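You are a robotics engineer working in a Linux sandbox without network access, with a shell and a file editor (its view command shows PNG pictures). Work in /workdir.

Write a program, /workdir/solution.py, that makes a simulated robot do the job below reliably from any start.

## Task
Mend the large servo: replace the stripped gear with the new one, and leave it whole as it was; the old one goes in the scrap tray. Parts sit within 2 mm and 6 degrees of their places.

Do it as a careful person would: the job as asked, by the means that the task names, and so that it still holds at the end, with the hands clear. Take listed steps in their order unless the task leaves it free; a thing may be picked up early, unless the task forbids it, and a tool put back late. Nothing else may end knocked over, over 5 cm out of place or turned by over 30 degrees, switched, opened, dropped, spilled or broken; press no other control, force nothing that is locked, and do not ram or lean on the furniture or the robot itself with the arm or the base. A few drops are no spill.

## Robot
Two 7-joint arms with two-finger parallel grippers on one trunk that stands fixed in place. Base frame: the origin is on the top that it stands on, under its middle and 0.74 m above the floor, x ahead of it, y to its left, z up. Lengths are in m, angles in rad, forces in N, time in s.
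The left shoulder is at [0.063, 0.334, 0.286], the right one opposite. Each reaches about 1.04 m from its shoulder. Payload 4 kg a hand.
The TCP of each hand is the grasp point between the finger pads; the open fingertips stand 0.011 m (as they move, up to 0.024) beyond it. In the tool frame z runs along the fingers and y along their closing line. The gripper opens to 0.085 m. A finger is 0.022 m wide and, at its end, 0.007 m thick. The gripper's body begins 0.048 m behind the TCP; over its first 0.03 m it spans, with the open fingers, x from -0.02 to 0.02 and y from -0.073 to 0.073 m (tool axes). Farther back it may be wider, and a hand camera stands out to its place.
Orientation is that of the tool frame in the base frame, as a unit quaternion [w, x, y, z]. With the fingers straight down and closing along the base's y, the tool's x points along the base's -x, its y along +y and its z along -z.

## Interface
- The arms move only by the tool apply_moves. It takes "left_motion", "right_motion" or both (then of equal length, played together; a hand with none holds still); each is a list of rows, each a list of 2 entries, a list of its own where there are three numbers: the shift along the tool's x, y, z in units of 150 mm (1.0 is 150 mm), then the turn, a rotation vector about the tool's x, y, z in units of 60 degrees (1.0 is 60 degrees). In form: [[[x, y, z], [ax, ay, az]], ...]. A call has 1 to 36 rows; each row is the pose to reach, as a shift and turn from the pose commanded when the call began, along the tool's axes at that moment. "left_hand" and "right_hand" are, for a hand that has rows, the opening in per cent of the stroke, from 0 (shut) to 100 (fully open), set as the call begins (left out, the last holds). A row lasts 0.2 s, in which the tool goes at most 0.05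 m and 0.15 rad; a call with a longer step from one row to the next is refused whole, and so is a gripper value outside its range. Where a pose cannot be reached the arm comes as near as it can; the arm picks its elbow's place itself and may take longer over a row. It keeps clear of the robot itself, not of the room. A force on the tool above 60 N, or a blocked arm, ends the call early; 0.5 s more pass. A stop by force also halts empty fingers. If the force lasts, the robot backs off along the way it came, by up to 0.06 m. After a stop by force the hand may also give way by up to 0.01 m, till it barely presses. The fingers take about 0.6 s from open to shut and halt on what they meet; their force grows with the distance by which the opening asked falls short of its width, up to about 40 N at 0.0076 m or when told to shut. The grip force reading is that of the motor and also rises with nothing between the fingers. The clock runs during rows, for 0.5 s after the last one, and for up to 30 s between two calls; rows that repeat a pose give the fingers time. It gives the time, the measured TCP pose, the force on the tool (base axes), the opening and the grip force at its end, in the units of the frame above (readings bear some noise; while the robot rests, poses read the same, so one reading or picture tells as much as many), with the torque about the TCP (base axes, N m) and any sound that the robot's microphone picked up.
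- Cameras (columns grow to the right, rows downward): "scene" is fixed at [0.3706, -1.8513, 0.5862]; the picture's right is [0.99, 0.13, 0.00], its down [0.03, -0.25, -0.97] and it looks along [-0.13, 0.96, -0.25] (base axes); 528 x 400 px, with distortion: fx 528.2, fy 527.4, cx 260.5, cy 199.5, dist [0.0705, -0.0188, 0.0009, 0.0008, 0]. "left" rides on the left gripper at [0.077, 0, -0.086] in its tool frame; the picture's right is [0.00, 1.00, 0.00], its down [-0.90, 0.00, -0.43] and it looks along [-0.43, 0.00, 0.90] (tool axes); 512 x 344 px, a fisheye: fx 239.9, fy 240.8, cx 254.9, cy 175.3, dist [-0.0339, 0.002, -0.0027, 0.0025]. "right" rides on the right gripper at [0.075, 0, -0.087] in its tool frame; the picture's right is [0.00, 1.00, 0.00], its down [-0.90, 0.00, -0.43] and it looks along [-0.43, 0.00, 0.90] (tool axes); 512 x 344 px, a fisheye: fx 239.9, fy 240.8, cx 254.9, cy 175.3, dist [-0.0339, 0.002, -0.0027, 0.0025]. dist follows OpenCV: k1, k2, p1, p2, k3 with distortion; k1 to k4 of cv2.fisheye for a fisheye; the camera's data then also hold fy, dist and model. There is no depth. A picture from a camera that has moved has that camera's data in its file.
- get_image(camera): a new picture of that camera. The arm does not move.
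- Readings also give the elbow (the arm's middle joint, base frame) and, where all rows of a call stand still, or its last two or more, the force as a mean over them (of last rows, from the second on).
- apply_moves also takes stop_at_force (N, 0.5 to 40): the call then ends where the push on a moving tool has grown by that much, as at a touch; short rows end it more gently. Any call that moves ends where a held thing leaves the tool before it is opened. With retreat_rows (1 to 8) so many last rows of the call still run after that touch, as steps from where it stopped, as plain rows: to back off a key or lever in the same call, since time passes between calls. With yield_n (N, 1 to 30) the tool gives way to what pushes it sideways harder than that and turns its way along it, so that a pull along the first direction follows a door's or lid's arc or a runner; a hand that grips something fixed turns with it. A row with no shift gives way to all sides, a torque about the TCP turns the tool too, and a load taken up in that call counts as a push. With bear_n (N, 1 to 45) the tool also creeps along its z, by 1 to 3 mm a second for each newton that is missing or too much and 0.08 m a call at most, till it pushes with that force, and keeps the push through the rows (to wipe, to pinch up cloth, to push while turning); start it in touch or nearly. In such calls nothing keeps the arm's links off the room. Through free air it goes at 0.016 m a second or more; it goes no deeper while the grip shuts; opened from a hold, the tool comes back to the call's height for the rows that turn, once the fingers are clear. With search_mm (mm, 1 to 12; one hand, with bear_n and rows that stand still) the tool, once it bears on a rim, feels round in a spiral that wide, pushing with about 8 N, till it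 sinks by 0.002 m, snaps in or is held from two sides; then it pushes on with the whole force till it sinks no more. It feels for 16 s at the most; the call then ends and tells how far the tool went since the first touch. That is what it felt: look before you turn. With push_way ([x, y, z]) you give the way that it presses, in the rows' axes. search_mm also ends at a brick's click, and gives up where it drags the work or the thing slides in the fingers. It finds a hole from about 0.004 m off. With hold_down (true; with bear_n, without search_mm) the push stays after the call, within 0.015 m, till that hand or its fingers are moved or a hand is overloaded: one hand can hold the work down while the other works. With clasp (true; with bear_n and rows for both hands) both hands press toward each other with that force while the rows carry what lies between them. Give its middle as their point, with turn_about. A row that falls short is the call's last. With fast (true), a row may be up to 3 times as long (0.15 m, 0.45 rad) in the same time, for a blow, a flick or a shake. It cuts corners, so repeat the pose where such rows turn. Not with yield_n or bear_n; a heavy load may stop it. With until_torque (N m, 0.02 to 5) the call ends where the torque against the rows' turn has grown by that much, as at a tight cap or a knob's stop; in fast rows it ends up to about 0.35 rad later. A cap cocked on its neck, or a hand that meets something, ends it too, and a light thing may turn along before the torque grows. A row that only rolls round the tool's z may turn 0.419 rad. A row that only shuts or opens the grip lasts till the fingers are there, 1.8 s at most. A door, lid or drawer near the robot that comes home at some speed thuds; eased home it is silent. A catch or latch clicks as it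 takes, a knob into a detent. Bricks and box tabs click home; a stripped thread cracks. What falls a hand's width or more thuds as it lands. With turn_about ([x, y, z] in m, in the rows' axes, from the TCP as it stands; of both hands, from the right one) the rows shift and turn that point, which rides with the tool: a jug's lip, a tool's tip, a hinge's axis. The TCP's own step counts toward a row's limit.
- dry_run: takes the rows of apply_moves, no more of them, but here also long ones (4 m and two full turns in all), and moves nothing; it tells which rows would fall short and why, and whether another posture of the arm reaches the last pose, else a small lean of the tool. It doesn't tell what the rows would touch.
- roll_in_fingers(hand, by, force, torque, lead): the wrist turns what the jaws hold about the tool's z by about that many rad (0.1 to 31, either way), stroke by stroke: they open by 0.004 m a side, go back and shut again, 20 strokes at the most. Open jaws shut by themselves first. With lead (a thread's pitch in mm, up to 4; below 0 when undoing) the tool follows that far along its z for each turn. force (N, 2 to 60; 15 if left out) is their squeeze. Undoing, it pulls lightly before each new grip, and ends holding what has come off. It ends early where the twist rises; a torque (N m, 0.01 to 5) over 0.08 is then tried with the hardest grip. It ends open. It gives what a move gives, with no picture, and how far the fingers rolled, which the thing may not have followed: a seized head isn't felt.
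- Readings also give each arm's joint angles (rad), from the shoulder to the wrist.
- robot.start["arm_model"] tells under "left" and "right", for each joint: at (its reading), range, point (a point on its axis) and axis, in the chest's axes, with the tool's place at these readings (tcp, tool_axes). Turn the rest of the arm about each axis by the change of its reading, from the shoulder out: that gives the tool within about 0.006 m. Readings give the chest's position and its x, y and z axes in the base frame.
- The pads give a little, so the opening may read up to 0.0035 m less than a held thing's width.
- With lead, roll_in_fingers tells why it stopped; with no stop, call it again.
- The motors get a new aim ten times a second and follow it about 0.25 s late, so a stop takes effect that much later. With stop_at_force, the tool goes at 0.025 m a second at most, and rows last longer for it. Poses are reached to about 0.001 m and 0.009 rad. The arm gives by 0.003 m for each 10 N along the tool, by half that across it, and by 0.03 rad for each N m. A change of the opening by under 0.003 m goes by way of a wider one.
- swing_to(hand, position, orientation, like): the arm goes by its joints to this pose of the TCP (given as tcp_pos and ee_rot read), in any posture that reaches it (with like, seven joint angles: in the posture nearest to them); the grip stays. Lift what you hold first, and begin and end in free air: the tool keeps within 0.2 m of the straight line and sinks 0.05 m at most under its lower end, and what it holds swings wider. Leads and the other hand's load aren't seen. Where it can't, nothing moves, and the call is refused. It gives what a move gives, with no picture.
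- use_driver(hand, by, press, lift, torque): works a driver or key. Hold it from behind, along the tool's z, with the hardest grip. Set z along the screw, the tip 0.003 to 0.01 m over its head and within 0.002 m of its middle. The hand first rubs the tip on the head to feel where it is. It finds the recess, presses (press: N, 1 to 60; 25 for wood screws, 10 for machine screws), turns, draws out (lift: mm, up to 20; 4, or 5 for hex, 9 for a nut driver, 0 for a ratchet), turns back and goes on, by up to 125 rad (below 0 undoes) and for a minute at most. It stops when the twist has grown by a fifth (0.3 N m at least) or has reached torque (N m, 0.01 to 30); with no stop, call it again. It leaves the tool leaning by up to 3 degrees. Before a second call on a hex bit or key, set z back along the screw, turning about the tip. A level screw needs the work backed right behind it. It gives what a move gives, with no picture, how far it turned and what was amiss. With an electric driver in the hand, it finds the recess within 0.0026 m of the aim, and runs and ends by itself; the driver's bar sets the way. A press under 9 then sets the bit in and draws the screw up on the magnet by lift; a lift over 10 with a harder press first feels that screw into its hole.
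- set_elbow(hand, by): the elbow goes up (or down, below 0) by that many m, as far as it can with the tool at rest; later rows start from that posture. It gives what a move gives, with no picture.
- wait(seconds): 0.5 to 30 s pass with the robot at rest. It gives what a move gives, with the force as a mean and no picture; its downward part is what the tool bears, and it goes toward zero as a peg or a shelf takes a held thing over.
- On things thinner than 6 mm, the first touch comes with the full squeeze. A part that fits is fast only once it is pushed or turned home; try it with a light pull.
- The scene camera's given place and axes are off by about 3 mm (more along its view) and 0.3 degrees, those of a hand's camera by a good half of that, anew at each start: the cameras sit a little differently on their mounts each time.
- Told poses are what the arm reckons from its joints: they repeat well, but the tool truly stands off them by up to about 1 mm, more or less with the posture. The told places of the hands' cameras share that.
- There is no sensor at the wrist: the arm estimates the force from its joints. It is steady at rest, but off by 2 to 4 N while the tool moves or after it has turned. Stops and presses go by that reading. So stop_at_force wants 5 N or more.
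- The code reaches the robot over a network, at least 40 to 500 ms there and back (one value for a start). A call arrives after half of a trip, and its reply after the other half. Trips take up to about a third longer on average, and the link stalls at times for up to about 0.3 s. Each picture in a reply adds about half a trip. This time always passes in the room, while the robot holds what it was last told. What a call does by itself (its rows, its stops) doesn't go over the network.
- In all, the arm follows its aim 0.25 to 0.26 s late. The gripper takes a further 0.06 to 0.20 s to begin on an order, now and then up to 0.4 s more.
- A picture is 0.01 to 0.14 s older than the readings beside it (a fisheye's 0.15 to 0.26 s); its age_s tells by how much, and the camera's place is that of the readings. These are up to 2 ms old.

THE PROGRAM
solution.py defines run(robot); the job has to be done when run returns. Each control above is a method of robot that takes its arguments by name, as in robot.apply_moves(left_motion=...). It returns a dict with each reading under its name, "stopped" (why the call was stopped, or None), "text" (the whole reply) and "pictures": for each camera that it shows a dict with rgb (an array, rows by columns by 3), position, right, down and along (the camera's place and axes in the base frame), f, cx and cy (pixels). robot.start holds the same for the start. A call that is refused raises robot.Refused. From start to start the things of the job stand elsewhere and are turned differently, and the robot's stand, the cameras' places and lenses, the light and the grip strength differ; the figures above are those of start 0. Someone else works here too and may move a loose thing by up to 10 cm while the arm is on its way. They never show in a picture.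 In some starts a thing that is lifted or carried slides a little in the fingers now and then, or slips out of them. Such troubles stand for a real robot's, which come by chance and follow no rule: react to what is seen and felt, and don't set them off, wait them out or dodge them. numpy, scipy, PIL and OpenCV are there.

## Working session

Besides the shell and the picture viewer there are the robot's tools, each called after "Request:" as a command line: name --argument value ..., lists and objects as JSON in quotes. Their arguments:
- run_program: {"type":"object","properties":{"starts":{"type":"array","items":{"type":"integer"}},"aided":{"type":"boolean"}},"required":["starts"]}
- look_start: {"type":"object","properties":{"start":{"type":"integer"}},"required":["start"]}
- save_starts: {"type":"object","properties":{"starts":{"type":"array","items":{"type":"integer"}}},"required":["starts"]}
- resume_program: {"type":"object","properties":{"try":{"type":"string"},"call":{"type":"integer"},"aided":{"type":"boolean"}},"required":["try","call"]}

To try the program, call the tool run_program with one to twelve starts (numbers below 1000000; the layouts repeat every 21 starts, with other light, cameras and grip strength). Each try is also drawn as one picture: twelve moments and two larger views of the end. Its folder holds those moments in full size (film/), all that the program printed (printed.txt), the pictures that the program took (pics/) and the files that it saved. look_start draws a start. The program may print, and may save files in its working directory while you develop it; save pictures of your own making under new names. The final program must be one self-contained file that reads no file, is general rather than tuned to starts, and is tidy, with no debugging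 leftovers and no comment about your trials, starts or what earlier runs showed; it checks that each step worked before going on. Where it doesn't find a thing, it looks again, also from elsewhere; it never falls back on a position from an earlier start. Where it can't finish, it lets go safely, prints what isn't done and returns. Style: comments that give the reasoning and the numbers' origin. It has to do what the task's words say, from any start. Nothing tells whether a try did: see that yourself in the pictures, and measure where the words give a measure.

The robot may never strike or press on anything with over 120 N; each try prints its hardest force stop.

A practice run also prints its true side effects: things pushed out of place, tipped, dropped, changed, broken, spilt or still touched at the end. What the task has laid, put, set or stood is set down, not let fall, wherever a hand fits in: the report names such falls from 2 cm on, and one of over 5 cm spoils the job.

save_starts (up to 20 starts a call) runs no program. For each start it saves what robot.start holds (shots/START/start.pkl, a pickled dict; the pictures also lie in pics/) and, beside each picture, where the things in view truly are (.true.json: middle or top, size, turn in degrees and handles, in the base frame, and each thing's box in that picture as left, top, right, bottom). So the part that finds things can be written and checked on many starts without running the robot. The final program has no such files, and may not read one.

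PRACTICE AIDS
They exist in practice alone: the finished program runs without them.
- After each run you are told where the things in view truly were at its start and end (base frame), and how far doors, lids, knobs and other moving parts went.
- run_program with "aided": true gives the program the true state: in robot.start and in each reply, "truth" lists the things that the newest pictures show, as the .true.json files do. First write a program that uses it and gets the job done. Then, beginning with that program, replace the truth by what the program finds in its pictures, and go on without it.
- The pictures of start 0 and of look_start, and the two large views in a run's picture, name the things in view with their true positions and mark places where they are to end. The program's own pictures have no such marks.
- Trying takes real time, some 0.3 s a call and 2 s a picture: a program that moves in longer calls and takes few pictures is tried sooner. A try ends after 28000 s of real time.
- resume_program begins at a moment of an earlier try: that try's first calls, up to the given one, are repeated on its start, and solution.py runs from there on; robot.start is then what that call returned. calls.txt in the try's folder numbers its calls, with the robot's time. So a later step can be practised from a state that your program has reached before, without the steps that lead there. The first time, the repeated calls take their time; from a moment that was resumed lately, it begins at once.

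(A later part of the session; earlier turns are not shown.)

View /tmp/g.png

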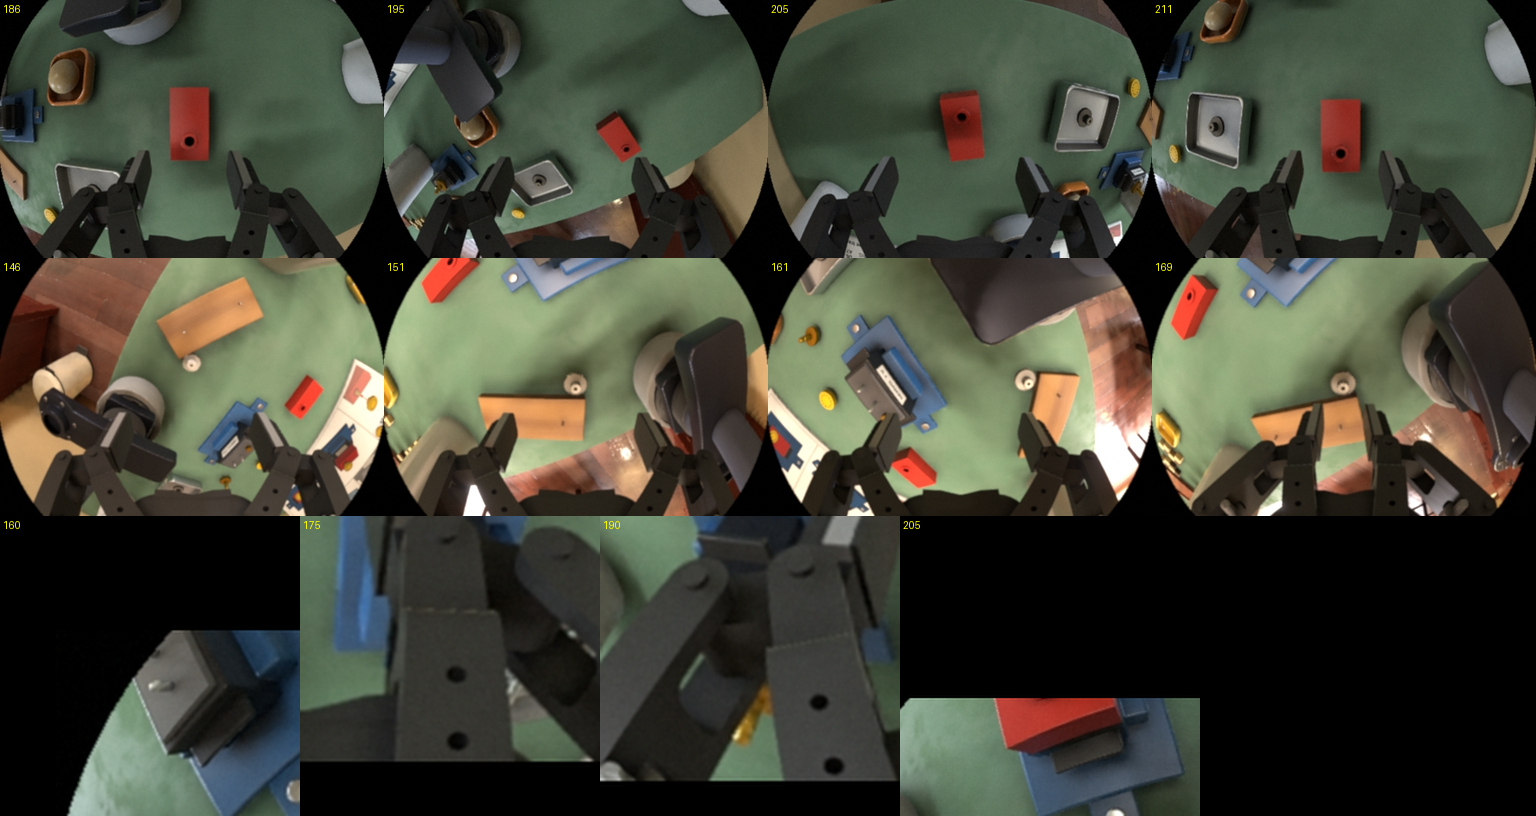

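```bash
cd /workdir
cat dev/p1_geom.py dev/p2_parts.py dev/p3_vision.py
```

```text
"""Mend the large servo: put the new gear in place of the stripped one.

The order is the leaflet's: the drive wheel, the gear cover and the output gear come off and are
set on the bench, the stripped gear goes into the scrap tray, the new gear goes on its pin, and
the rest goes back in reverse.

Things are found by fitting their silhouettes to the hand cameras' pictures. The same pictures
give a map of the free air, and the arms move only within that. Parts are set down and seated by
touch, and are known to be fast by the sound of their snap. A step that fails a check is begun
again from a new look, which is also how a part is got back that has slipped or been moved.

Lengths are in m, angles in rad, and places in the base frame unless something else is said.
"""
import contextlib
import copy
import itertools
from collections import namedtuple

import cv2
import numpy as np
from scipy import ndimage
from scipy.spatial.transform import Rotation

# ======================================================================
# Geometry
# ======================================================================

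UP = np.array([0.0, 0.0, 1.0])
FINGERS_DOWN = np.diag([1.0, -1.0, -1.0])


def unit(v):
    return v / (np.linalg.norm(v, axis=-1, keepdims=True) + 1e-12)


def wrap(angle, period=2 * np.pi):
    return (angle + period / 2) % period - period / 2


def turn(rotvec):
    return Rotation.from_rotvec(rotvec).as_matrix()


def turn_of(matrix):
    return Rotation.from_matrix(matrix).as_rotvec()


def turn_z(angle):
    return turn(np.multiply.outer(angle, UP))


def turn_y(angle):
    return turn(np.multiply.outer(angle, [0.0, 1.0, 0.0]))


def tip_over(axis):
    """The shortest turn (a rotation vector) that takes the vertical to this axis."""
    return unit(np.cross(UP, axis)) * np.arccos(np.clip(axis[2], -1, 1))


def tool_down(yaw, lean=0.0):
    """Tool axes with the fingers down and the camera on the side that yaw names.

    A lean above 0 turns the tool about its closing line so that the camera rises.
    """
    return turn_z(yaw) @ FINGERS_DOWN @ turn_y(lean)


def combinations(*choices):
    """All combinations of the choices, as one array for each."""
    return [np.array(column) for column in zip(*itertools.product(*choices))]


def all_round(count):
    return np.arange(count) * 2 * np.pi / count


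def distance_to_segment(points, a, b):
    a, b = np.asarray(a, float), np.asarray(b, float)
    along = np.clip((points - a) @ (b - a) / ((b - a) @ (b - a)), 0, 1)
    return np.linalg.norm(points - a - along[..., None] * (b - a), axis=-1)


class Pose:
    """A place p and axes R (as columns), or a whole array of them."""

    def __init__(self, p, R=np.eye(3)):
        shape = np.broadcast_shapes(np.shape(p)[:-1], np.shape(R)[:-2])
        self.p = np.broadcast_to(p, shape + (3,)).astype(float)
        self.R = np.broadcast_to(R, shape + (3, 3)).astype(float)

    def __getitem__(self, index):
        return Pose(self.p[index], self.R[index])

    def __mul__(self, other):
        return Pose(self.apply(other.p), self.R @ other.R)

    def inverse(self):
        return Pose(-self.R.T @ self.p, self.R.T)

    def apply(self, points):
        return np.einsum("...ij,...j->...i", self.R, points) + self.p

    def shifted(self, by):
        return Pose(self.p + by, self.R)

    def raised(self, by):
        return self.shifted(np.multiply.outer(by, UP))

    @property
    def axis(self):
        return self.R[..., 2]

    @property
    def tilt(self):
        return np.arccos(np.clip(self.R[..., 2, 2], -1, 1))

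    @property
    def yaw(self):
        return np.arctan2(self.R[..., 1, 0], self.R[..., 0, 0])


def apart(a, b):
    """The distance between two poses, seen from above."""
    return np.linalg.norm((a.p - b.p)[..., :2], axis=-1)
# ======================================================================
# The things of the job (sizes measured in the hand cameras' pictures)
# ======================================================================

def cylinder(diameter, bottom, top, x=0.0):
    angles = np.arange(24) * np.pi / 12
    rim = diameter / 2 * np.c_[np.cos(angles), np.sin(angles)] + [x, 0]
    return np.vstack([np.c_[rim, np.full(24, z)] for z in (bottom, top)])


def box(length, width, bottom, top):
    return np.array(list(itertools.product((-length / 2, length / 2), (-width / 2, width / 2), (bottom, top))))


def rounded(length, width, radius, z):
    corners = box(length - 2 * radius, width - 2 * radius, 0, 0)[::2]
    return np.vstack([corner + cylinder(2 * radius, z, z)[:24:2] for corner in corners])


class Thing:
    """Convex pieces of one colour, in a frame at the middle of its foot.

    hubs: pieces that can't be told by their colour.
    holes: those that show as dark dots, each as (x, z, diameter, +1 if it faces up or -1).
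    ring: a ring of small holes in its top, as (count, radius, z).
    """

    def __init__(self, name, colour, pieces, hubs=(), holes=(), ring=None):
        self.name, self.colour, self.pieces = name, colour, pieces
        self.hubs, self._holes, self.ring = hubs, holes, ring
        self.corners = np.vstack([*pieces, *hubs])
        self.solids = pieces             # what a hand has to keep out of
        self.radius = np.hypot(*self.corners[:, :2].T).max()
        self.half_width = self.corners[:, 1].max()
        self.round = self.radius < 1.05 * self.half_width
        widest = max(pieces, key=lambda piece: piece[:, 1].max())
        self.middle = widest[:, 2].mean() * UP
        self.pose = None                 # None while it is held, or it isn't known where it lies
        self.last_pose = None
        self.seated = False              # on the servo

    def lose(self):
        self.pose, self.last_pose, self.seated = None, self.pose, False

    @property
    def holes(self):
        """On the servo a pin or the shaft fills them."""
        return () if self.seated else self._holes

    @property
    def place(self):
        return self.pose.apply(self.middle)


class Part(Thing):
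    """A part of the servo.

    seat: its foot in the servo's frame.   grip: the width at which it is held upright.
    tips: the height on it that the fingertips stay above.
    engages: how far above its seat it meets the pin or shaft that guides it.
    snaps: it has to be pressed home.
    """

    def __init__(self, name, colour, pieces, seat, grip, tips, engages, snaps=False, **shape):
        super().__init__(name, colour, pieces, **shape)
        self.seat, self.grip, self.tips, self.engages = Pose(seat), grip, tips, engages
        self.snaps = snaps
        self.misses = 0                  # attempts to take it since it was last held


# The servo's frame lies on the bench under the cover's middle, with x toward the wheel.
OUTPUT_X, MIDDLE_X, DECK = 0.016, -0.003, 0.052
TRAY_FLOOR = 0.004


def make_parts():
    """The wheel, the cover, the output gear, the stripped gear and the new gear."""
    middle_gear = dict(pieces=[cylinder(0.0245, 0, 0.006), cylinder(0.0105, 0.006, 0.016)],
                       holes=[(0, 0.016, 0.004, 1), (0, 0, 0.004, -1)],
                       seat=(MIDDLE_X, 0, DECK), grip=0.01, tips=0.008, engages=0.016)
    return (Part("drive wheel", "yellow", [cylinder(0.015, 0, 0.0075), cylinder(0.028, 0.0075, 0.0155)],
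                 holes=[(0, 0, 0.0075, -1)], ring=(12, 0.0096, 0.0155),
                 seat=(OUTPUT_X, 0, 0.078), grip=0.028, tips=0.005, engages=0.008, snaps=True),
            Part("gear cover", "red", [box(0.068, 0.036, 0, 0.0235), cylinder(0.015, 0.0235, 0.026, OUTPUT_X)],
                 holes=[(OUTPUT_X, 0.026, 0.009, 1), (OUTPUT_X, 0.021, 0.009, -1)],
                 seat=(0, 0, 0.049), grip=0.036, tips=0.007, engages=0.017, snaps=True),
            Part("output gear", "yellow", [cylinder(0.0243, 0.0065, 0.0125), cylinder(0.008, 0.0125, 0.026),
                                           cylinder(0.0062, 0.026, 0.0335)],
                 hubs=[cylinder(0.011, 0, 0.0065)], seat=(OUTPUT_X, 0, DECK), grip=0.008, tips=0.0185, engages=0.012),
            Part("stripped gear", "plain", **middle_gear),
            Part("new gear", "plain", **middle_gear))


def make_servo():
    """What stays when it is stripped down: lugs, base plate, clamps, tabs, case, pins, pinion and screws."""
    return Thing("servo", "blue",
                 [box(0.16, 0.023, 0, 0.006), box(0.12, 0.08, 0, 0.006), box(0.06, 0.052, 0, 0.024),
                  box(0.088, 0.028, 0.032, 0.037), box(0.068, 0.036, 0, DECK), box(0.046, 0.006, DECK, 0.068),
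                  cylinder(0.012, DECK, 0.06, -0.0205), *(cylinder(0.01, 0.006, 0.009, x) for x in (-0.07, 0.07))])


def make_tray():
    tray = Thing("scrap tray", "steel",
                 [np.vstack([rounded(0.092, 0.072, 0.01, 0.0), rounded(0.1, 0.08, 0.01, 0.024)])])
    tray.solids = [box(0.1, 0.08, 0, TRAY_FLOOR - 0.002)]
    for side in (-1, 1):
        tray.solids += [box(0.006, 0.08, 0, 0.024) + [side * 0.047, 0, 0],
                        box(0.1, 0.006, 0, 0.024) + [0, side * 0.037, 0]]
    return tray
# ======================================================================
# Seeing
# ======================================================================

# The green bench top in a picture in which white things come out grey. Each picture is
# scaled to this, which takes out the light's strength and the camera's colour cast.
BENCH_COLOUR = np.array([93.0, 118.0, 96.0], np.float32)


def ramp(value, zero, one):
    return np.clip((value - zero) / (one - zero), 0, 1)


def sample(image, pixels):
    """The image at these (..., 2) pixel places; 0 outside it."""
    grid = pixels.reshape(len(pixels), -1, 2).astype(np.float32)
    values = cv2.remap(image, grid, None, cv2.INTER_LINEAR)
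    return values.reshape(pixels.shape[:-1] + image.shape[2:])


def disc(radius):
    """A round kernel with this radius in cells."""
    span = np.arange(-int(np.ceil(radius)), int(np.ceil(radius)) + 1)
    return (np.hypot(*np.meshgrid(span, span)) <= radius).astype(np.uint8)


def blot(image, pixels):
    cv2.fillConvexPoly(image, cv2.convexHull(np.round(pixels).astype(np.int32)), 0)


class View:
    """A hand camera's picture. mount is the correction of that camera's place, in the tool frame."""

    def __init__(self, picture, tool, opening, mount, bare_points, pillars):
        self.picture, self.tool, self.mount = picture, tool, mount
        self.axes = np.array([picture["right"], picture["down"], picture["along"]], float)
        rgb = cv2.GaussianBlur(picture["rgb"].astype(np.float32), (0, 0), 0.7)
        self.seen = self._unhidden(opening, pillars)
        pixels = self.project(bare_points)
        bench = sample(rgb, pixels)[sample(self.seen, pixels) > 0.99] + 1
        if len(bench) > 20:
            # Some of these points are hidden behind things, and are less green for it.
            green = np.log(bench) @ [-0.5, 1, -0.5]
            rgb *= BENCH_COLOUR / np.median(bench[green > np.percentile(green, 80) - 0.08], axis=0)
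        self.bright = rgb.mean(2) / BENCH_COLOUR.mean()
        # Ratios of the channels don't change in a shadow; the 6 keeps the grain of dark pixels down.
        red, green, blue = cv2.split(np.log(rgb + 6))
        self.red_green, self.green_blue = red - green, green - blue
        self._likeness = {}

    @property
    def position(self):
        return self.picture["position"] + self.tool.R @ self.mount

    def scale(self, point):
        """Pixels to a metre there."""
        return self.picture["f"] / np.linalg.norm(point - self.position)

    def project(self, points):
        x, y, z = np.moveaxis((points - self.position) @ self.axes.T, -1, 0)
        aside = np.hypot(x, y) + 1e-9
        angle = np.minimum(np.arctan2(aside, z), 1.5)
        scale = angle * np.polyval(np.r_[self.picture["dist"][::-1], 1], angle ** 2) / aside
        return np.stack([self.picture["cx"] + self.picture["f"] * x * scale,
                         self.picture["cy"] + self.picture["fy"] * y * scale], -1)

    def _unhidden(self, opening, pillars):
        """1 where the picture shows the room: inside the lens's circle, and beside the fingers
        and the pillars (the trunk and the arms' feet, which are as grey as a gear)."""
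        rows, columns = self.picture["rgb"].shape[:2]
        seen = np.zeros((rows, columns), np.float32)
        cv2.circle(seen, (round(self.picture["cx"]), round(self.picture["cy"])), columns // 2 - 6, 1, -1)
        half, tip = opening / 2, finger_reach(opening)
        pad = list(itertools.product((-0.011, 0.011), (half, half + 0.007), (tip - 0.001, tip - 0.04)))
        back = list(itertools.product((-0.008, 0.008), (half, half + 0.016), (tip - 0.006, tip - 0.04)))
        links = [(x, y, z) for x in (-0.021, 0.021) for y, z in
                 ((half, tip - 0.04), (half + 0.034, tip - 0.046), (0.075, -0.06), (0.004, -0.07))]
        palm = list(itertools.product((-0.021, 0.021), (0, 0.04), (-0.046, -0.075)))
        for corners, side in itertools.product((pad, back, links, palm), (-1, 1)):
            blot(seen, self.project(self.tool.apply(np.multiply(corners, [1, side, 1]))))
        for a, b, radius in pillars:
            for centre in np.linspace(a, b, 2 + int(1.5 * np.linalg.norm(np.subtract(a, b)) / radius)):
                sight = unit(centre - self.position)
                if sight @ self.axes[2] > 0.2:
                    blot(seen, self.project(Pose(centre, turn(tip_over(sight))).apply(cylinder(2 * radius, 0, 0))))
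        return cv2.erode(seen, disc(1))

    def past(self, things, level):
        """This view, less what these things hide of anything that lies at this height."""
        view = copy.copy(self)
        view.seen = self.seen.copy()
        for thing in things:
            for corners in map(thing.pose.apply, thing.pieces):
                if corners[:, 2].max() > level and (unit(corners - self.position) @ self.axes[2]).min() > 0.1:
                    corners[:, 2] = np.maximum(corners[:, 2], level)
                    blot(view.seen, self.project(corners + 0.002 * unit(corners - corners.mean(0))))
        return view

    def likeness(self, colour):
        """From 0 to 1, how much each pixel looks like this colour. Each ramp lies halfway
        between the readings of that material and of the ones it has to be told from."""
        if colour not in self._likeness:
            rg, gb = self.red_green, self.green_blue
            green, warm = (gb - rg) / 2, rg + gb
            if colour == "bench":
                like = ramp(green, 0.08, 0.15) * ramp(np.abs(warm), 0.4, 0.3) * ramp(self.bright, 0.1, 0.2)
            elif colour == "steel":
                like = ramp(green, 0.16, 0.06) * ramp(warm, 0.55, 0.3) * ramp(warm, -0.45, -0.22)
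            elif colour == "plain":     # the white and the grey plastic; deep shade makes them brownish
                like = (ramp(green, 0.17, 0.09) * ramp(warm - 0.15 * ramp(self.bright, 0.5, 0.3), 0.55, 0.35)
                        * ramp(warm, -0.25, -0.08) * ramp(self.bright, 0.08, 0.2))
            elif colour == "red":
                like = ramp(rg, 0.2, 0.6) * ramp(gb - 0.5 * rg, 0.25, 0.0)
            elif colour == "blue":
                like = ramp(warm, -0.25, -0.45) * ramp(gb, 0.0, -0.15)
            else:   # the yellow plastic and the brass differ only in brightness
                like = ramp(gb, 0.35, 0.8) * ramp(rg - 0.5 * gb, 0.15, -0.05) * ramp(rg, -0.1, 0.05)
            self._likeness[colour] = like.astype(np.float32)
        return self._likeness[colour]

    def outline(self, thing, pose):
        """Points on the thing (base frame) that lie on its silhouette, about 2 pixels apart,
        their pixels, and the silhouette's outward normals there."""
        hulls = []
        for piece in thing.pieces:
            corners = pose.apply(piece)
            pixels = self.project(corners)
            order = cv2.convexHull(pixels.astype(np.float32), returnPoints=False)[:, 0]
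            hulls.append((corners[order], pixels[order]))
        points, onward = [], []
        for corners, pixels in hulls:
            edges = np.roll(corners, -1, 0) - corners
            ends = np.r_[0, np.cumsum(np.linalg.norm(np.roll(pixels, -1, 0) - pixels, axis=1))]
            at = np.interp(np.arange(0.5, ends[-1], 2.0), ends, np.arange(len(ends)))
            edge = at.astype(int)
            here = corners[edge] + (at - edge)[:, None] * edges[edge]
            shown, spots = np.ones(len(here), bool), self.project(here)
            for _, other in hulls:
                if other is not pixels:
                    outward = unit(np.roll(other, -1, 0) - other) @ [[0, -1], [1, 0]]
                    shown &= (spots @ outward.T - (other * outward).sum(1)).max(1) > 0.7
            points.append(here[shown])
            onward.append(edges[edge][shown])
        points, onward = np.vstack(points), np.vstack(onward)
        pixels = self.project(points)
        return points, pixels, unit(self.project(points + 0.01 * onward) - pixels) @ [[0, -1], [1, 0]]

    def edges(self, thing, pose, reach):
        """Where the thing's colour ends, within reach (m) of its silhouette: the points, how their
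        pixels move outward per metre that they move, how far out the edge is, and how clear it is."""
        points, pixels, normals = self.outline(thing, pose)
        if not len(points):
            return points, points, np.zeros(0), np.zeros(0)
        span = np.ceil(reach * self.scale(pose.p)) + 3
        steps = np.arange(-span, span + 0.1, 0.5)
        across = pixels[:, None] + steps[:, None] * normals[:, None]
        drop = -ndimage.gaussian_filter1d(sample(self.likeness(thing.colour), across), 2.0, order=1, mode="nearest")
        drop *= ndimage.minimum_filter1d(sample(self.seen, across), 5) > 0.99
        best = 1 + np.argmax((drop * (1 - 0.4 * (steps / span) ** 2))[:, 1:-1], axis=1)
        before, peak, after = (drop[np.arange(len(drop)), best + k] for k in (-1, 0, 1))
        out = steps[best] + 0.25 * np.clip((after - before) / np.maximum(2 * peak - before - after, 1e-6), -2, 2)
        # A full step in a picture blurred by a pixel falls by about 0.14 in half a pixel.
        clear = ramp(np.minimum(before, after), 0.03, 0.11) * (sample(self.seen, pixels) > 0.99)
        moves = np.stack([((self.project(points + 1e-4 * axis) - pixels) * normals).sum(1) / 1e-4
                          for axis in np.eye(3)], 1)
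        return points, moves, out, clear

    def dot(self, thing, hole, pose, reach):
        """The clearest dot within reach (m) of where a hole should show, given like two edges."""
        def shade(pixels):
            return sample(self.bright, pixels) * (0.4 + 0.6 * sample(self.likeness(thing.colour), pixels))

        x, z, diameter, _ = hole
        point = pose.apply([x, 0, z])
        pixel = self.project(point)
        steps = np.arange(-1, 1.01, 0.1) * (reach * self.scale(point) + 1)
        offsets = np.stack(np.meshgrid(steps, steps), -1).reshape(-1, 2)
        ring = self.project(pose.apply(cylinder(1.6 * diameter, z, z, x)[:24:2])) - pixel
        # A bore is a quarter to two thirds darker than all round it, which a shadow or a flank isn't.
        rim = shade(pixel + offsets[:, None] + ring).min(1)
        depth = 1 - shade(pixel + offsets[:, None] + 0.2 * ring).mean(1) / (rim + 0.01)
        best = np.argmax(depth)
        moves = (self.project(point + 1e-4 * np.eye(3)) - pixel).T / 1e-4
        return np.array([point, point]), moves, offsets[best], np.full(2, ramp(depth[best], 0.05, 0.22))

    def faces(self, hole, pose):
        """From 0 to 1, how well a hole shows; from over 60 degrees aside, or under 3 pixels wide, it doesn't."""
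        x, z, diameter, way = hole
        point = pose.apply([x, 0, z])
        return (ramp(way * pose.axis @ unit(self.position - point), 0.5, 0.75)
                * ramp(diameter * self.scale(point), 3, 4.5) * sample(self.seen, self.project(point[None]))[0])

    def silhouette(self, pieces, pose):
        inside = np.zeros(self.seen.shape, np.uint8)
        for piece in pieces:
            pixels = self.project(pose.apply(piece))
            pixels -= 0.5 * unit(pixels - pixels.mean(0))      # the filling adds half a pixel
            cv2.fillConvexPoly(inside, cv2.convexHull(np.round(16 * pixels).astype(np.int32)), 1, shift=4)
        return inside

    def agreement(self, thing, pose, roughly=False):
        """Overlap (0 to 1) of the silhouette with the thing's colour in and 4 mm round it,
        and the share of the silhouette that is in sight. Unless roughly, its holes count too."""
        inside, hub = self.silhouette(thing.pieces, pose), self.silhouette(thing.hubs, pose)
        rim = cv2.dilate(inside, disc(min(0.004 * self.scale(pose.p) + 1, 12))) - inside
        like = np.where(hub, inside, self.likeness(thing.colour)) * self.seen
        in_sight = (inside * self.seen).sum()
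        overlap = (inside * like).sum() / (in_sight + (rim * like).sum() + 1)
        for hole in () if roughly else thing.holes:
            if weight := self.faces(hole, pose):
                overlap *= 1 + weight * (0.35 * self.dot(thing, hole, pose, 0.0005)[3][0] - 0.25)
        return overlap, in_sight / (inside.sum() + 1.0)


def agreement(views, thing, pose, roughly=False):
    overlap, in_sight = np.array([view.agreement(thing, pose, roughly) for view in views]).T
    return overlap @ in_sight / max(in_sight.sum(), 0.3 * len(views))


def fit(views, members, pose, leeway, reach=0.008, axes=np.eye(3), mount=None):
    """Move a pose until the silhouettes of its members, (thing, pose in that frame), lie on
    the edges in the views.

    leeway: how far it may be off along and about the three axes (m, rad; 0 holds it fixed).
    mount: a camera's correction, which is then found too, in place.
    """
    leeway = np.r_[leeway, np.full(3, 0.0 if mount is None else 0.002), 0.5]
    pivot = members[0][1].apply(members[0][0].middle)
    total = np.zeros(10)       # in units of the leeway; the last is how far colours bleed outward, in pixels
    for within in np.geomspace(reach, 0.0012, 7):
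        rows, misses, weights = [], [], []
        for view, (thing, offset) in itertools.product(views, members):
            # A dot counts as much as ten points on an edge, and doesn't bleed.
            clues = [(view.edges(thing, pose * offset, within), 1.0, 1.0)]
            clues += [(view.dot(thing, hole, pose * offset, within), 10 * weight, 0.0)
                      for hole in thing.holes if (weight := view.faces(hole, pose * offset))]
            for (points, moves, out, clear), weight, bleeds in clues:
                out = out - bleeds * total[9] * leeway[9]
                own = -moves @ view.tool.R if view.mount is mount else 0 * moves
                rows.append(np.c_[moves @ axes, np.cross(points - pose.apply(pivot), moves) @ axes,
                                  own, np.full(len(out), bleeds)])
                misses.append(out)
                weights.append(weight * clear / (1 + (out / (0.4 + 0.3 * within * np.linalg.norm(moves, axis=1))) ** 2))
        rows, misses, weights = np.vstack(rows) * leeway, np.concatenate(misses), np.concatenate(weights)
        step = np.linalg.solve(rows.T @ (weights[:, None] * rows) + np.eye(10), rows.T @ (weights * misses) - total)
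        step /= max(1.0, np.linalg.norm((step * leeway)[3:6]) / 0.3)
        total += step
        step *= leeway
        R = turn(axes @ step[3:6]) @ pose.R
        pose = Pose(pose.apply(pivot) + axes @ step[:3] - R @ pivot, R)
        if mount is not None:
            mount += step[6:9]
    return pose


ON_A_LEVEL = np.array([0.02, 0.02, 0.0, 0.0, 0.0, 0.5])
ANY_WAY = np.array([0.02, 0.02, 0.02, 0.5, 0.5, 0.5])


def fit_thing(views, thing, pose, leeway, **options):
    found = fit(views, [(thing, Pose([0, 0, 0]))], pose, leeway, **options)
    if thing.round:     # a silhouette doesn't show its turn, so that stays as it was
        found.R = pose.R @ turn(tip_over(pose.R.T @ found.axis))
    return found


def fit_ring(views, thing, pose):
    """The pose, turned as little as can be to match the thing's ring of holes, if one shows."""
    if thing.ring is None:
        return pose
    count, radius, z = thing.ring
    angles, waves = all_round(10 * count), []
    for view in views:
        pixels = view.project(pose.apply(turn_z(angles) @ [radius, 0, z]))
        bright = sample(view.bright, pixels) + 0.01
        dark = 1 - bright / ndimage.uniform_filter1d(bright, 10, mode="wrap")
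        waves.append(np.mean(sample(view.seen, pixels) * dark * np.exp(1j * count * angles)))
    # Round the ring the holes make a wave of 0.13 or more in the brightness.
    wave = max(waves, key=abs)
    return pose * Pose(0 * UP, turn_z(np.angle(wave) / count)) if abs(wave) > 0.04 else pose
```

```bash
cd /workdir && cat dev/p4_bench.py dev/p6_scout.py
```

```text
# ======================================================================
# The map of the bench
# ======================================================================

CELL = 0.005
GRID = np.dstack(np.meshgrid(np.arange(-0.3, 0.8, CELL), np.arange(-1.0, 1.0, CELL), 0.0, indexing="ij"))
TALLEST = 0.27                       # the leaflet on its stand
LEVELS = (0.0, 0.01, 0.02, 0.035, 0.05, 0.07, 0.09, 0.12, 0.16, 0.21)
WALL = 9.0


def cells_under(points):
    """Their rows and their columns."""
    cells = np.round((points[..., :2] - GRID[0, 0, :2]) / CELL)
    return tuple(np.moveaxis(np.clip(cells, 0, np.array(GRID.shape[:2]) - 1).astype(np.int32), -1, 0))


def footprint(points, margin=0.0):
    """The cells under the convex hull of these points."""
    hull = cv2.convexHull(np.stack(cells_under(points)[::-1], 1))
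    under = cv2.fillConvexPoly(np.zeros(GRID.shape[:2], np.uint8), hull, 1)
    return cv2.dilate(under, disc(margin / CELL)) > 0


def around(values, outer, inner=0.0):
    """For each cell, the mean of the values between these distances from it."""
    kernel = disc(outer / CELL).astype(np.float32)
    if inner:
        hole = disc(inner / CELL)
        kernel -= np.pad(hole, (len(kernel) - len(hole)) // 2)
    return cv2.filter2D(values.astype(np.float32), -1, kernel / kernel.sum())


def large_patches(mask, least):
    """1 on those patches of the mask that have more than so many cells."""
    _, labels, stats, _ = cv2.connectedComponentsWithStats(mask, connectivity=4)
    return (mask * (stats[:, cv2.CC_STAT_AREA] > least)[labels]).astype(np.float32)


class Bench:
    """How high things may stand on each cell. What hasn't been seen counts as taken."""

    def __init__(self, things):
        self.things = things
        self.pillars = []                # where the robot stands; the arms keep clear of that by its model
        self.ignored = []                # what is no obstacle just now, such as the part being taken
        self.carved = np.full(GRID.shape[:2], TALLEST, np.float32)
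        self.indoors = np.zeros(GRID.shape[:2], bool)
        self._state, self._heights = None, {}

    def no_wall_between(self, points):
        self.indoors = footprint(np.vstack([GRID[self.indoors], points]))
        self.indoors[[0, -1]] = self.indoors[:, [0, -1]] = False     # the map's rim stands for all beyond it

    def bare_points(self):
        """Points of the bare top. Before any picture: the strip that the robot itself stands on."""
        bare = self.carved == 0
        if not bare.any():
            bare = footprint(box(0.3, 0.6, 0, 0) + [0.15, 0, 0])
        return GRID[::3, ::3][bare[::3, ::3]]

    def carve(self, view):
        """The air is free wherever the bench's top is seen through it. Gives the cells seen bare."""
        top = cv2.erode((view.likeness("bench") * view.seen > 0.5).astype(np.uint8), disc(1.5))
        top = large_patches(top, 2500)   # small green ones are print, such as the squares of a chess diagram
        for level in LEVELS[::-1]:
            free = sample(top, view.project(GRID + level * UP)) > 0.99
            self.carved = np.where(free, np.minimum(self.carved, np.float32(level)), self.carved)
        if free.any():
            self.no_wall_between(GRID[free])
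        return free

    def known(self, but=()):
        return [thing for thing in self.things if thing.pose is not None and thing not in but]

    def heights(self, radius=0.0):
        """The greatest height of anything unknown within this radius of each cell."""
        state = [self.carved, self.indoors] + [thing.pose for thing in self.things]
        if self._state is None or any(now is not then for now, then in zip(state, self._state)):
            heights = self.carved.copy()
            # Carving leaves a skirt round a thing, so what has a model is taken out of the map.
            for thing in self.known():
                heights[footprint(thing.pose.apply(thing.corners), 0.025)] = 0
            for pillar in self.pillars:
                heights[footprint(pillar + cylinder(0.16, 0, 0))] = 0
            # The bench shows from the side under a leaning board such as the leaflet, and that carves
            # off the board's upper corners. So what is broad and tall is taken to be 4 cm broader.
            cores = cv2.erode(((heights > 0.2) & self.indoors).astype(np.uint8), disc(0.015 / CELL))
            heights = np.maximum(heights, TALLEST * cv2.dilate(large_patches(cores, 400), disc(0.055 / CELL)))
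            self._state, self._heights = state, {0: np.where(self.indoors, heights, np.float32(WALL))}
        cells = int(np.ceil(radius / CELL))
        if cells not in self._heights:
            self._heights[cells] = cv2.dilate(self._heights[0], disc(cells))
        return self._heights[cells]

    def headroom(self, centres, radii):
        """How far spheres (..., k, 3) with these k radii are clear of the bench and of all that is on it."""
        rows, columns = cells_under(centres)
        under = [self.heights(radius)[rows[..., k], columns[..., k]] for k, radius in enumerate(radii)]
        gaps = centres[..., 2] - np.stack(under, -1)
        for thing in self.known(but=self.ignored):
            near = np.linalg.norm(centres - thing.place, axis=-1) < thing.radius + radii + 0.04
            local = thing.pose.inverse().apply(centres[near])
            for piece in thing.pieces:       # each by the box round it; its place is good to 2 mm
                outside = local - np.clip(local, piece.min(0), piece.max(0))
                gaps[near] = np.minimum(gaps[near], np.linalg.norm(outside, axis=1) - 0.002)
        return gaps - radii
# ======================================================================
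# Finding things
# ======================================================================

def presence(views, colour, level):
    """For each cell, how much of this colour the views show at this height over it; near views count most."""
    total, weights = 0.0, 2.0
    for view in views:
        points = GRID + level * UP
        pixels = view.project(points)
        weight = sample(view.seen, pixels) / ((points - view.position) ** 2).sum(2) ** 1.5
        total, weights = total + weight * sample(view.likeness(colour), pixels), weights + weight
    return total / weights


def peak(score, least):
    """The place that scores highest, or None if even that is under the least."""
    return GRID.reshape(-1, 3)[np.argmax(score)] if score.max() > least else None


def cells_within(radius, spot):
    """The cells this near to the spot."""
    return np.linalg.norm((GRID - spot)[..., :2], axis=2) < radius


def resting(thing, spot, R):
    """The thing turned like this, with its middle over the spot and its lowest point at the spot's height."""
    return Pose(spot - (R @ thing.middle) * [1, 1, 0] - (thing.corners @ R[2]).min() * UP, R)


def lowest(thing, pose):
    return pose.apply(thing.corners)[:, 2].min()


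def best_fit(views, thing, guesses, leeway, doubt=lambda pose: 0.0, rivals=()):
    """Fit the most promising guesses. Gives the best of them and the rivals."""
    guesses = sorted(guesses, key=lambda pose: doubt(pose) - agreement(views, thing, pose, roughly=True))
    poses = [fit_thing(views, thing, pose, leeway) for pose in guesses[:10]]
    return max([*rivals, *poses], key=lambda pose: agreement(views, thing, pose) - doubt(pose))


def ways_to_lie(part):
    """Turns of the part, such that a fit gets to any other from one of them."""
    if part.round:
        return [np.eye(3), turn_y(np.pi)] + [turn_z(yaw) @ turn_y(tilt)
                                             for yaw in all_round(8) for tilt in (0.5, 1.0, 1.57, 2.1, 2.6)]
    skews = [0 * UP, 0.52 * UP, -0.52 * UP, [0.78, 0, 0], [0, 0.78, 0]]
    return [turn(skew) @ R for skew in skews for R in Rotation.create_group("O").as_matrix()]


class Scout:
    """Takes the pictures, keeps the map up to date and finds the things."""

    def __init__(self, link, bench, arms):
        self.link, self.bench, self.arms = link, bench, arms
        self.views, self.bare = [], []   # the newest views, and the cells that the last three showed bare
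        self.middle = np.mean([arm.stations(-65).p for arm in arms], 0) * [1, 1, 0]      # of what both arms reach

    def look(self, arm):
        picture = self.link.call("get_image", camera=arm.name)["pictures"][arm.name]
        view = View(picture, arm.measured, arm.width, arm.mount, self.bench.bare_points(),
                    TRUNK + [arm.foot, arm.other.foot])
        self.views, self.bare = self.views[-11:] + [view], self.bare[-2:] + [self.bench.carve(view)]
        return view

    def survey(self):
        """Both hands look at the bench from high up, and find out where they can wait."""
        # No wall stands in the robot, or between its arms and where its hands are.
        self.bench.pillars = [0 * UP] + [arm.foot[0] for arm in self.arms]
        for arm in self.arms:
            self.bench.no_wall_between(arm.foot[0] + cylinder(0.28, 0, 0))
            self.bench.no_wall_between(arm.stations(0).p + cylinder(0.24, 0, 0))
            self.bench.no_wall_between(arm.pose.p + cylinder(0.22, 0, 0))
        # The arm on whose side both hands stand has to make way first.
        order = sorted(self.arms, key=lambda arm: -arm.side * (arm.pose.p[1] + arm.other.pose.p[1]))
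        for arm in order:
            if not arm.take_station():
                # The swing needs more room. Walls run square to a fixed robot, so the whole rectangle is free.
                free = GRID[self.bench.indoors]
                self.bench.no_wall_between(np.array(list(itertools.product(*zip(free.min(0), free.max(0))))))
                arm.take_station()
        for arm in order:
            self.look(arm)
        for arm in order:
            arm.choose_home()
        for arm in order:
            if arm.travel(arm.stations(-55)):
                self.look(arm.other)     # which is at home now
                self.look(arm)

    def look_at(self, arm, point, earlier=()):
        """A close view of the point, from another side than the earlier ones. None if there is none."""
        yaw, lean, away, aside = combinations(all_round(12), (0, -0.25, 0.25, 0.6), (0.085, 0.13, 0.2, 0.3),
                                              ((0, 0), (0.06, 0), (0, 0.07), (0, -0.07)))
        axes = tool_down(yaw, lean)
        tools = Pose(point - Pose(0 * UP, axes).apply(np.c_[aside, away]), axes)
        sights = unit(tools.apply(CAMERA_IN_TOOL) - point)
        rays = point + sights[:, None] * np.linspace(0.03, 0.15, 7)[:, None]
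        hidden = self.bench.headroom(rays, np.full(7, 0.008)) < 0
        for a, b, radius in TRUNK + [arm.foot, arm.other.foot]:
            hidden |= distance_to_segment(rays, a, b) < radius + 0.01
        cost = 12 * away + 3 * np.abs(lean) + 12 * np.hypot(*aside.T) + 2 * hidden.any(1) + 0.5 * hidden.sum(1)
        for view in earlier:
            parallax = np.linalg.norm(sights - unit(view.position - point), axis=1)
            cost += 2 * ramp(parallax, 0.6, 0) + 2 * ramp(np.abs(wrap(yaw - view.tool.yaw)), np.pi / 2, 0)
        opening = STROKE if arm.part is None else None
        cost[arm.room(tools, STROKE, arm.load(opening or arm.width)) < 0.005] = np.inf
        return None if arm.travel_to_best(tools, cost, opening, tools) is None else self.look(arm)

    def look_round(self, point, count):
        """So many close views of the point, by the first arm that gets there."""
        views = []
        for arm in self.arms:
            while len(views) < count and (view := self.look_at(arm, point, views)):
                views.append(view)
        return views

    def search(self, thing, near, views, score, inspect):
        """Inspect the places that score best, and look from ever farther off till one passes."""
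        lookouts = GRID[::30, ::30][self.bench.indoors[::30, ::30]]
        behind = self.bench.heights()[cells_under(np.linspace(near, lookouts, 20))].max(0) > 0.2    # something tall
        lookouts = lookouts[np.argsort(np.linalg.norm(lookouts - near, axis=1) + behind)[:12]]
        # Each with its count of views. If a first glance doesn't show it, it most likely lies behind something there.
        lookouts = [(near * [1, 1, 0], 1), (near * [1, 1, 0], 3)] + [(lookout, 1) for lookout in lookouts]
        tried, fresh = [], []
        while len(tried) < 12:
            # The pictures of parts on the leaflet lie on something tall; what has fallen, on a spot seen bare.
            likely = (ramp(around(self.bench.heights() < 0.13, 0.1), 0.3, 0.7)
                      * (1 + 0.5 * around(self.bench.carved == 0, 0.01))
                      * ramp(np.linalg.norm(GRID - near, axis=2), 1.5, 0.1))
            for spot in tried:
                likely[cells_within(0.03, spot)] *= 0.35
            # A faint spot is worth a close look only once the wide looks have shown nothing better.
            spot = peak(score(views) * likely, 0.2 + 0.015 * len(lookouts)) if views else None
            if spot is not None:
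                tried.append(spot)
                thing.pose = inspect(spot)
                if thing.pose is not None:
                    return
            elif lookouts:
                lookout, count = lookouts.pop(0)
                views = fresh = fresh + self.look_round(lookout + 0.07 * UP, count)
            else:
                break
        raise Missing(f"the {thing.name} is nowhere to be seen")

    def find_servo(self, servo, cover, wheel):
        """A red box with blue round it, and a yellow wheel that tells its ends apart."""
        members = [(cover, cover.seat), (wheel, wheel.seat)]

        def score(views):
            red = around(presence(views, "red", 0.065), 0.025)
            return 4 * red * ramp(around(presence(views, "blue", 0.005), 0.06), 0.02, 0.12)

        def inspect(spot):
            self.arms.sort(key=lambda arm: abs(np.linalg.norm(spot - arm.foot[0]) - 0.45))
            views = self.look_round(spot + 0.065 * UP, 2)
            if len(views) < 2 or (spot := peak(score(views) * cells_within(0.08, spot), 0.15)) is None:
                return None
            # The wheel hides one end of the cover, so the reddest spot lies up to 20 mm toward the other.
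            guesses = [Pose(spot, turn_z(yaw)) * Pose([x, 0, 0]) for yaw in all_round(8) for x in (0, 0.015)]
            poses = [fit(views, members, guess, ON_A_LEVEL, 0.015) for guess in guesses]
            scores = [min(agreement(views, part, pose * seat) for part, seat in members) for pose in poses]
            return poses[np.argmax(scores)] if max(scores) > 0.45 else None

        self.search(servo, self.middle, self.views, score, inspect)

    def calibrate(self, arm, servo, cover, wheel):
        """Seen from three sides, the servo shows both where it is and how the camera really sits."""
        point = servo.pose.p + 0.065 * UP
        views = [view for view in self.views
                 if view.mount is arm.mount and np.linalg.norm(view.tool.p - point) < 0.12]
        while len(views) < 3 and (view := self.look_at(arm, point, views)):
            views.append(view)
        if len(views) < 2:
            raise Trouble("the servo can't be seen from near")
        servo.pose = fit(views, [(cover, cover.seat), (wheel, wheel.seat)], servo.pose, ON_A_LEVEL, mount=arm.mount)
        wheel.seat = servo.pose.inverse() * fit_ring(views, wheel, servo.pose * wheel.seat)

    def find_tray(self, tray, near, views=()):
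        def score(views):
            steel = presence(views, tray.colour, 0.012)
            return around(steel, 0.035) - 1.5 * around(steel, 0.085, 0.07)

        def inspect(spot):
            views = self.unhidden(self.look_round(spot + 0.06 * UP, 2), tray, 0.012)
            if len(views) < 2 or (spot := peak(score(views) * cells_within(0.05, spot), 0.15)) is None:
                return None
            pose = best_fit(views, tray, [Pose(spot, turn_z(yaw / 2)) for yaw in all_round(8)], ON_A_LEVEL)
            return pose if agreement(views, tray, pose) > 0.7 else None

        self.search(tray, near, views, score, inspect)

    def part_score(self, views, part, floor=0.0):
        """For each cell, how much it looks like a patch of the part's colour and size."""
        level = floor + part.middle[2] + 0.003
        like = presence(self.unhidden(views, part, level), part.colour, level)
        return around(like, 0.8 * part.half_width) - 1.5 * around(like, part.radius + 0.02, part.radius + 0.008)

    def unhidden(self, views, thing, level):
        """The views, less what the other things hide of this one at this height. On the servo it
        lies on top of them all, and the tray hides only what can't be told from its steel."""
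        others = [other for other in self.bench.known(but=[thing])
                  if level < DECK and (thing.colour == "plain" or other.colour != "steel")]
        # It may lie on the servo's base plate, 6 mm up; but of a look-alike nothing at all may show.
        alike = [other for other in others if other.colour == thing.colour]
        return [view.past(others, max(level, 0.007)).past(alike, 0.0) for view in views]

    def find_part(self, part, near, views=()):
        self.search(part, near, views, lambda some: self.part_score(some, part), lambda spot: self.inspect(part, spot))

    def inspect(self, part, spot):
        """How the part lies within 4 cm of this spot, by three close views; None if it isn't there."""
        floor = spot[2]
        views = self.look_round(spot + 0.01 * UP, 3)
        if len(views) < 2:
            return None
        spot = peak(self.part_score(views, part, floor) * cells_within(0.04, spot), 0.15)
        if spot is None:
            return None
        views = self.unhidden(views, part, floor + part.middle[2])
        rim = cells_within(part.radius + 0.015, spot) & ~cells_within(part.radius + 0.005, spot)
        alone = ramp(np.any(self.bare[-len(views):], 0)[rim].mean(), 0.6, 0.85)
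        was = part.last_pose.R if part.last_pose else np.eye(3)

        def doubt(pose):
            """From above, upright and upside down look much alike; but nothing sinks into what
            bears it, and with bare bench all round it, it has nothing else to lie on."""
            height = lowest(part, pose) - floor
            change = pose.tilt if part.round else np.linalg.norm(turn_of(pose.R @ was.T))
            return 0.005 * change + 0.2 * ramp(height, -0.002, -0.008) + 0.2 * alone * ramp(height, 0.003, 0.009)

        turns, heights = ways_to_lie(part), floor + np.array([0, 0.012, 0.024] if floor else [0])
        guesses = [resting(part, spot + height * UP, R) for R in turns for height in heights]
        pose = best_fit(views, part, guesses, ANY_WAY, doubt)
        # A fit finds the middle even where it has the turn wrong, so all turns are tried again
        # from there; the flipped ones get a round of their own, as they have much the same outline.
        for some in (turns, [R for R in turns if R[2, 2] < -0.4], turns):
            guesses = [pose * Pose(part.middle - R @ part.middle, R) for R in some]
            pose = best_fit(views, part, guesses, ANY_WAY, doubt, [pose])
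        # Look-alikes score up to 0.65, but don't turn up on a spot that was bare before. Nor does a part float.
        was_bare = self.bench.carved[cells_under(pose.apply(part.middle))] == 0
        match = agreement(views, part, pose)
        if match < (0.6 if was_bare else 0.7) or not -0.015 < lowest(part, pose) - floor < 0.045:
            return None
        for other in self.bench.known(but=[part]):
            # In the hand's shadow the new gear is as dark as the old one, so they are told apart by their places.
            if other.colour == part.colour and np.linalg.norm(other.place - pose.apply(part.middle)) < 0.015:
                return None
            # The wheel and the brass gear have one colour, and someone may have moved the other one here.
            if other.colour == part.colour == "yellow" and not other.seated:
                standing = fit_thing(views, other, resting(other, spot, other.pose.R), ON_A_LEVEL)
                if agreement(views, other, standing) > match:
                    other.pose = standing
                    return None
        if part.round:       # where its turn doesn't show, that is taken to be what it was
            pose.R = was @ turn(tip_over(was.T @ pose.axis))
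        # A free fit is good to about 7 degrees and 3 mm, so within 0.2 rad and 5 mm it stands on the bench.
        if pose.tilt < 0.2 and pose.p[2] < 0.005:
            pose = fit_thing(views, part, resting(part, pose.p * [1, 1, 0], turn_z(pose.yaw)), ON_A_LEVEL)
        return fit_ring(views, part, pose)

    def confirm(self, arm, thing):
        """Look whether the thing still lies where it is believed to, and refine that."""
        view, = self.unhidden([self.look(arm)], thing, thing.place[2])
        if view.agreement(thing, thing.pose)[1] < 0.5:
            return True          # it is hidden from here; the fingers will tell
        pose = fit_thing([view], thing, thing.pose, ON_A_LEVEL, reach=0.006)
        if agreement([view], thing, pose) > (0.68 if pose.tilt < 0.01 else 0.55):     # toppled, it shades itself
            thing.pose = fit_ring([view], thing, pose)
            return True
        thing.lose()
        return False

    def sees_gear_in(self, tray):
        """A grey gear has the colour of the steel, but its teeth stand out from the smooth floor."""
        views = self.unhidden(self.look_round(tray.pose.p + 0.04 * UP, 2), tray, 0.012)
        if not views or agreement(views, tray, tray.pose) < 0.6:
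            tray.lose()
            raise Trouble(f"the {tray.name} is no longer where it was")
        floor = tray.pose.apply(0.001 * np.dstack(np.meshgrid(np.arange(-36, 37), np.arange(-26, 27), 8)))
        for view in views:
            pixels = view.project(floor)
            shade = np.log(sample(view.bright, pixels) + 0.1)
            # Spots and corners curve both ways, a streak of light only one way.
            xx, yy, xy = (ndimage.gaussian_filter(shade, 1.5, order, mode="nearest")
                          for order in ((2, 0), (0, 2), (1, 1)))
            spots = np.sqrt(np.abs(xx * yy - xy ** 2)) * ndimage.minimum_filter(sample(view.seen, pixels), 11)
            if ndimage.gaussian_filter(spots, 4).max() > 0.0135:     # empty: up to 0.010; with a gear: from 0.018
                return True
        return False
```

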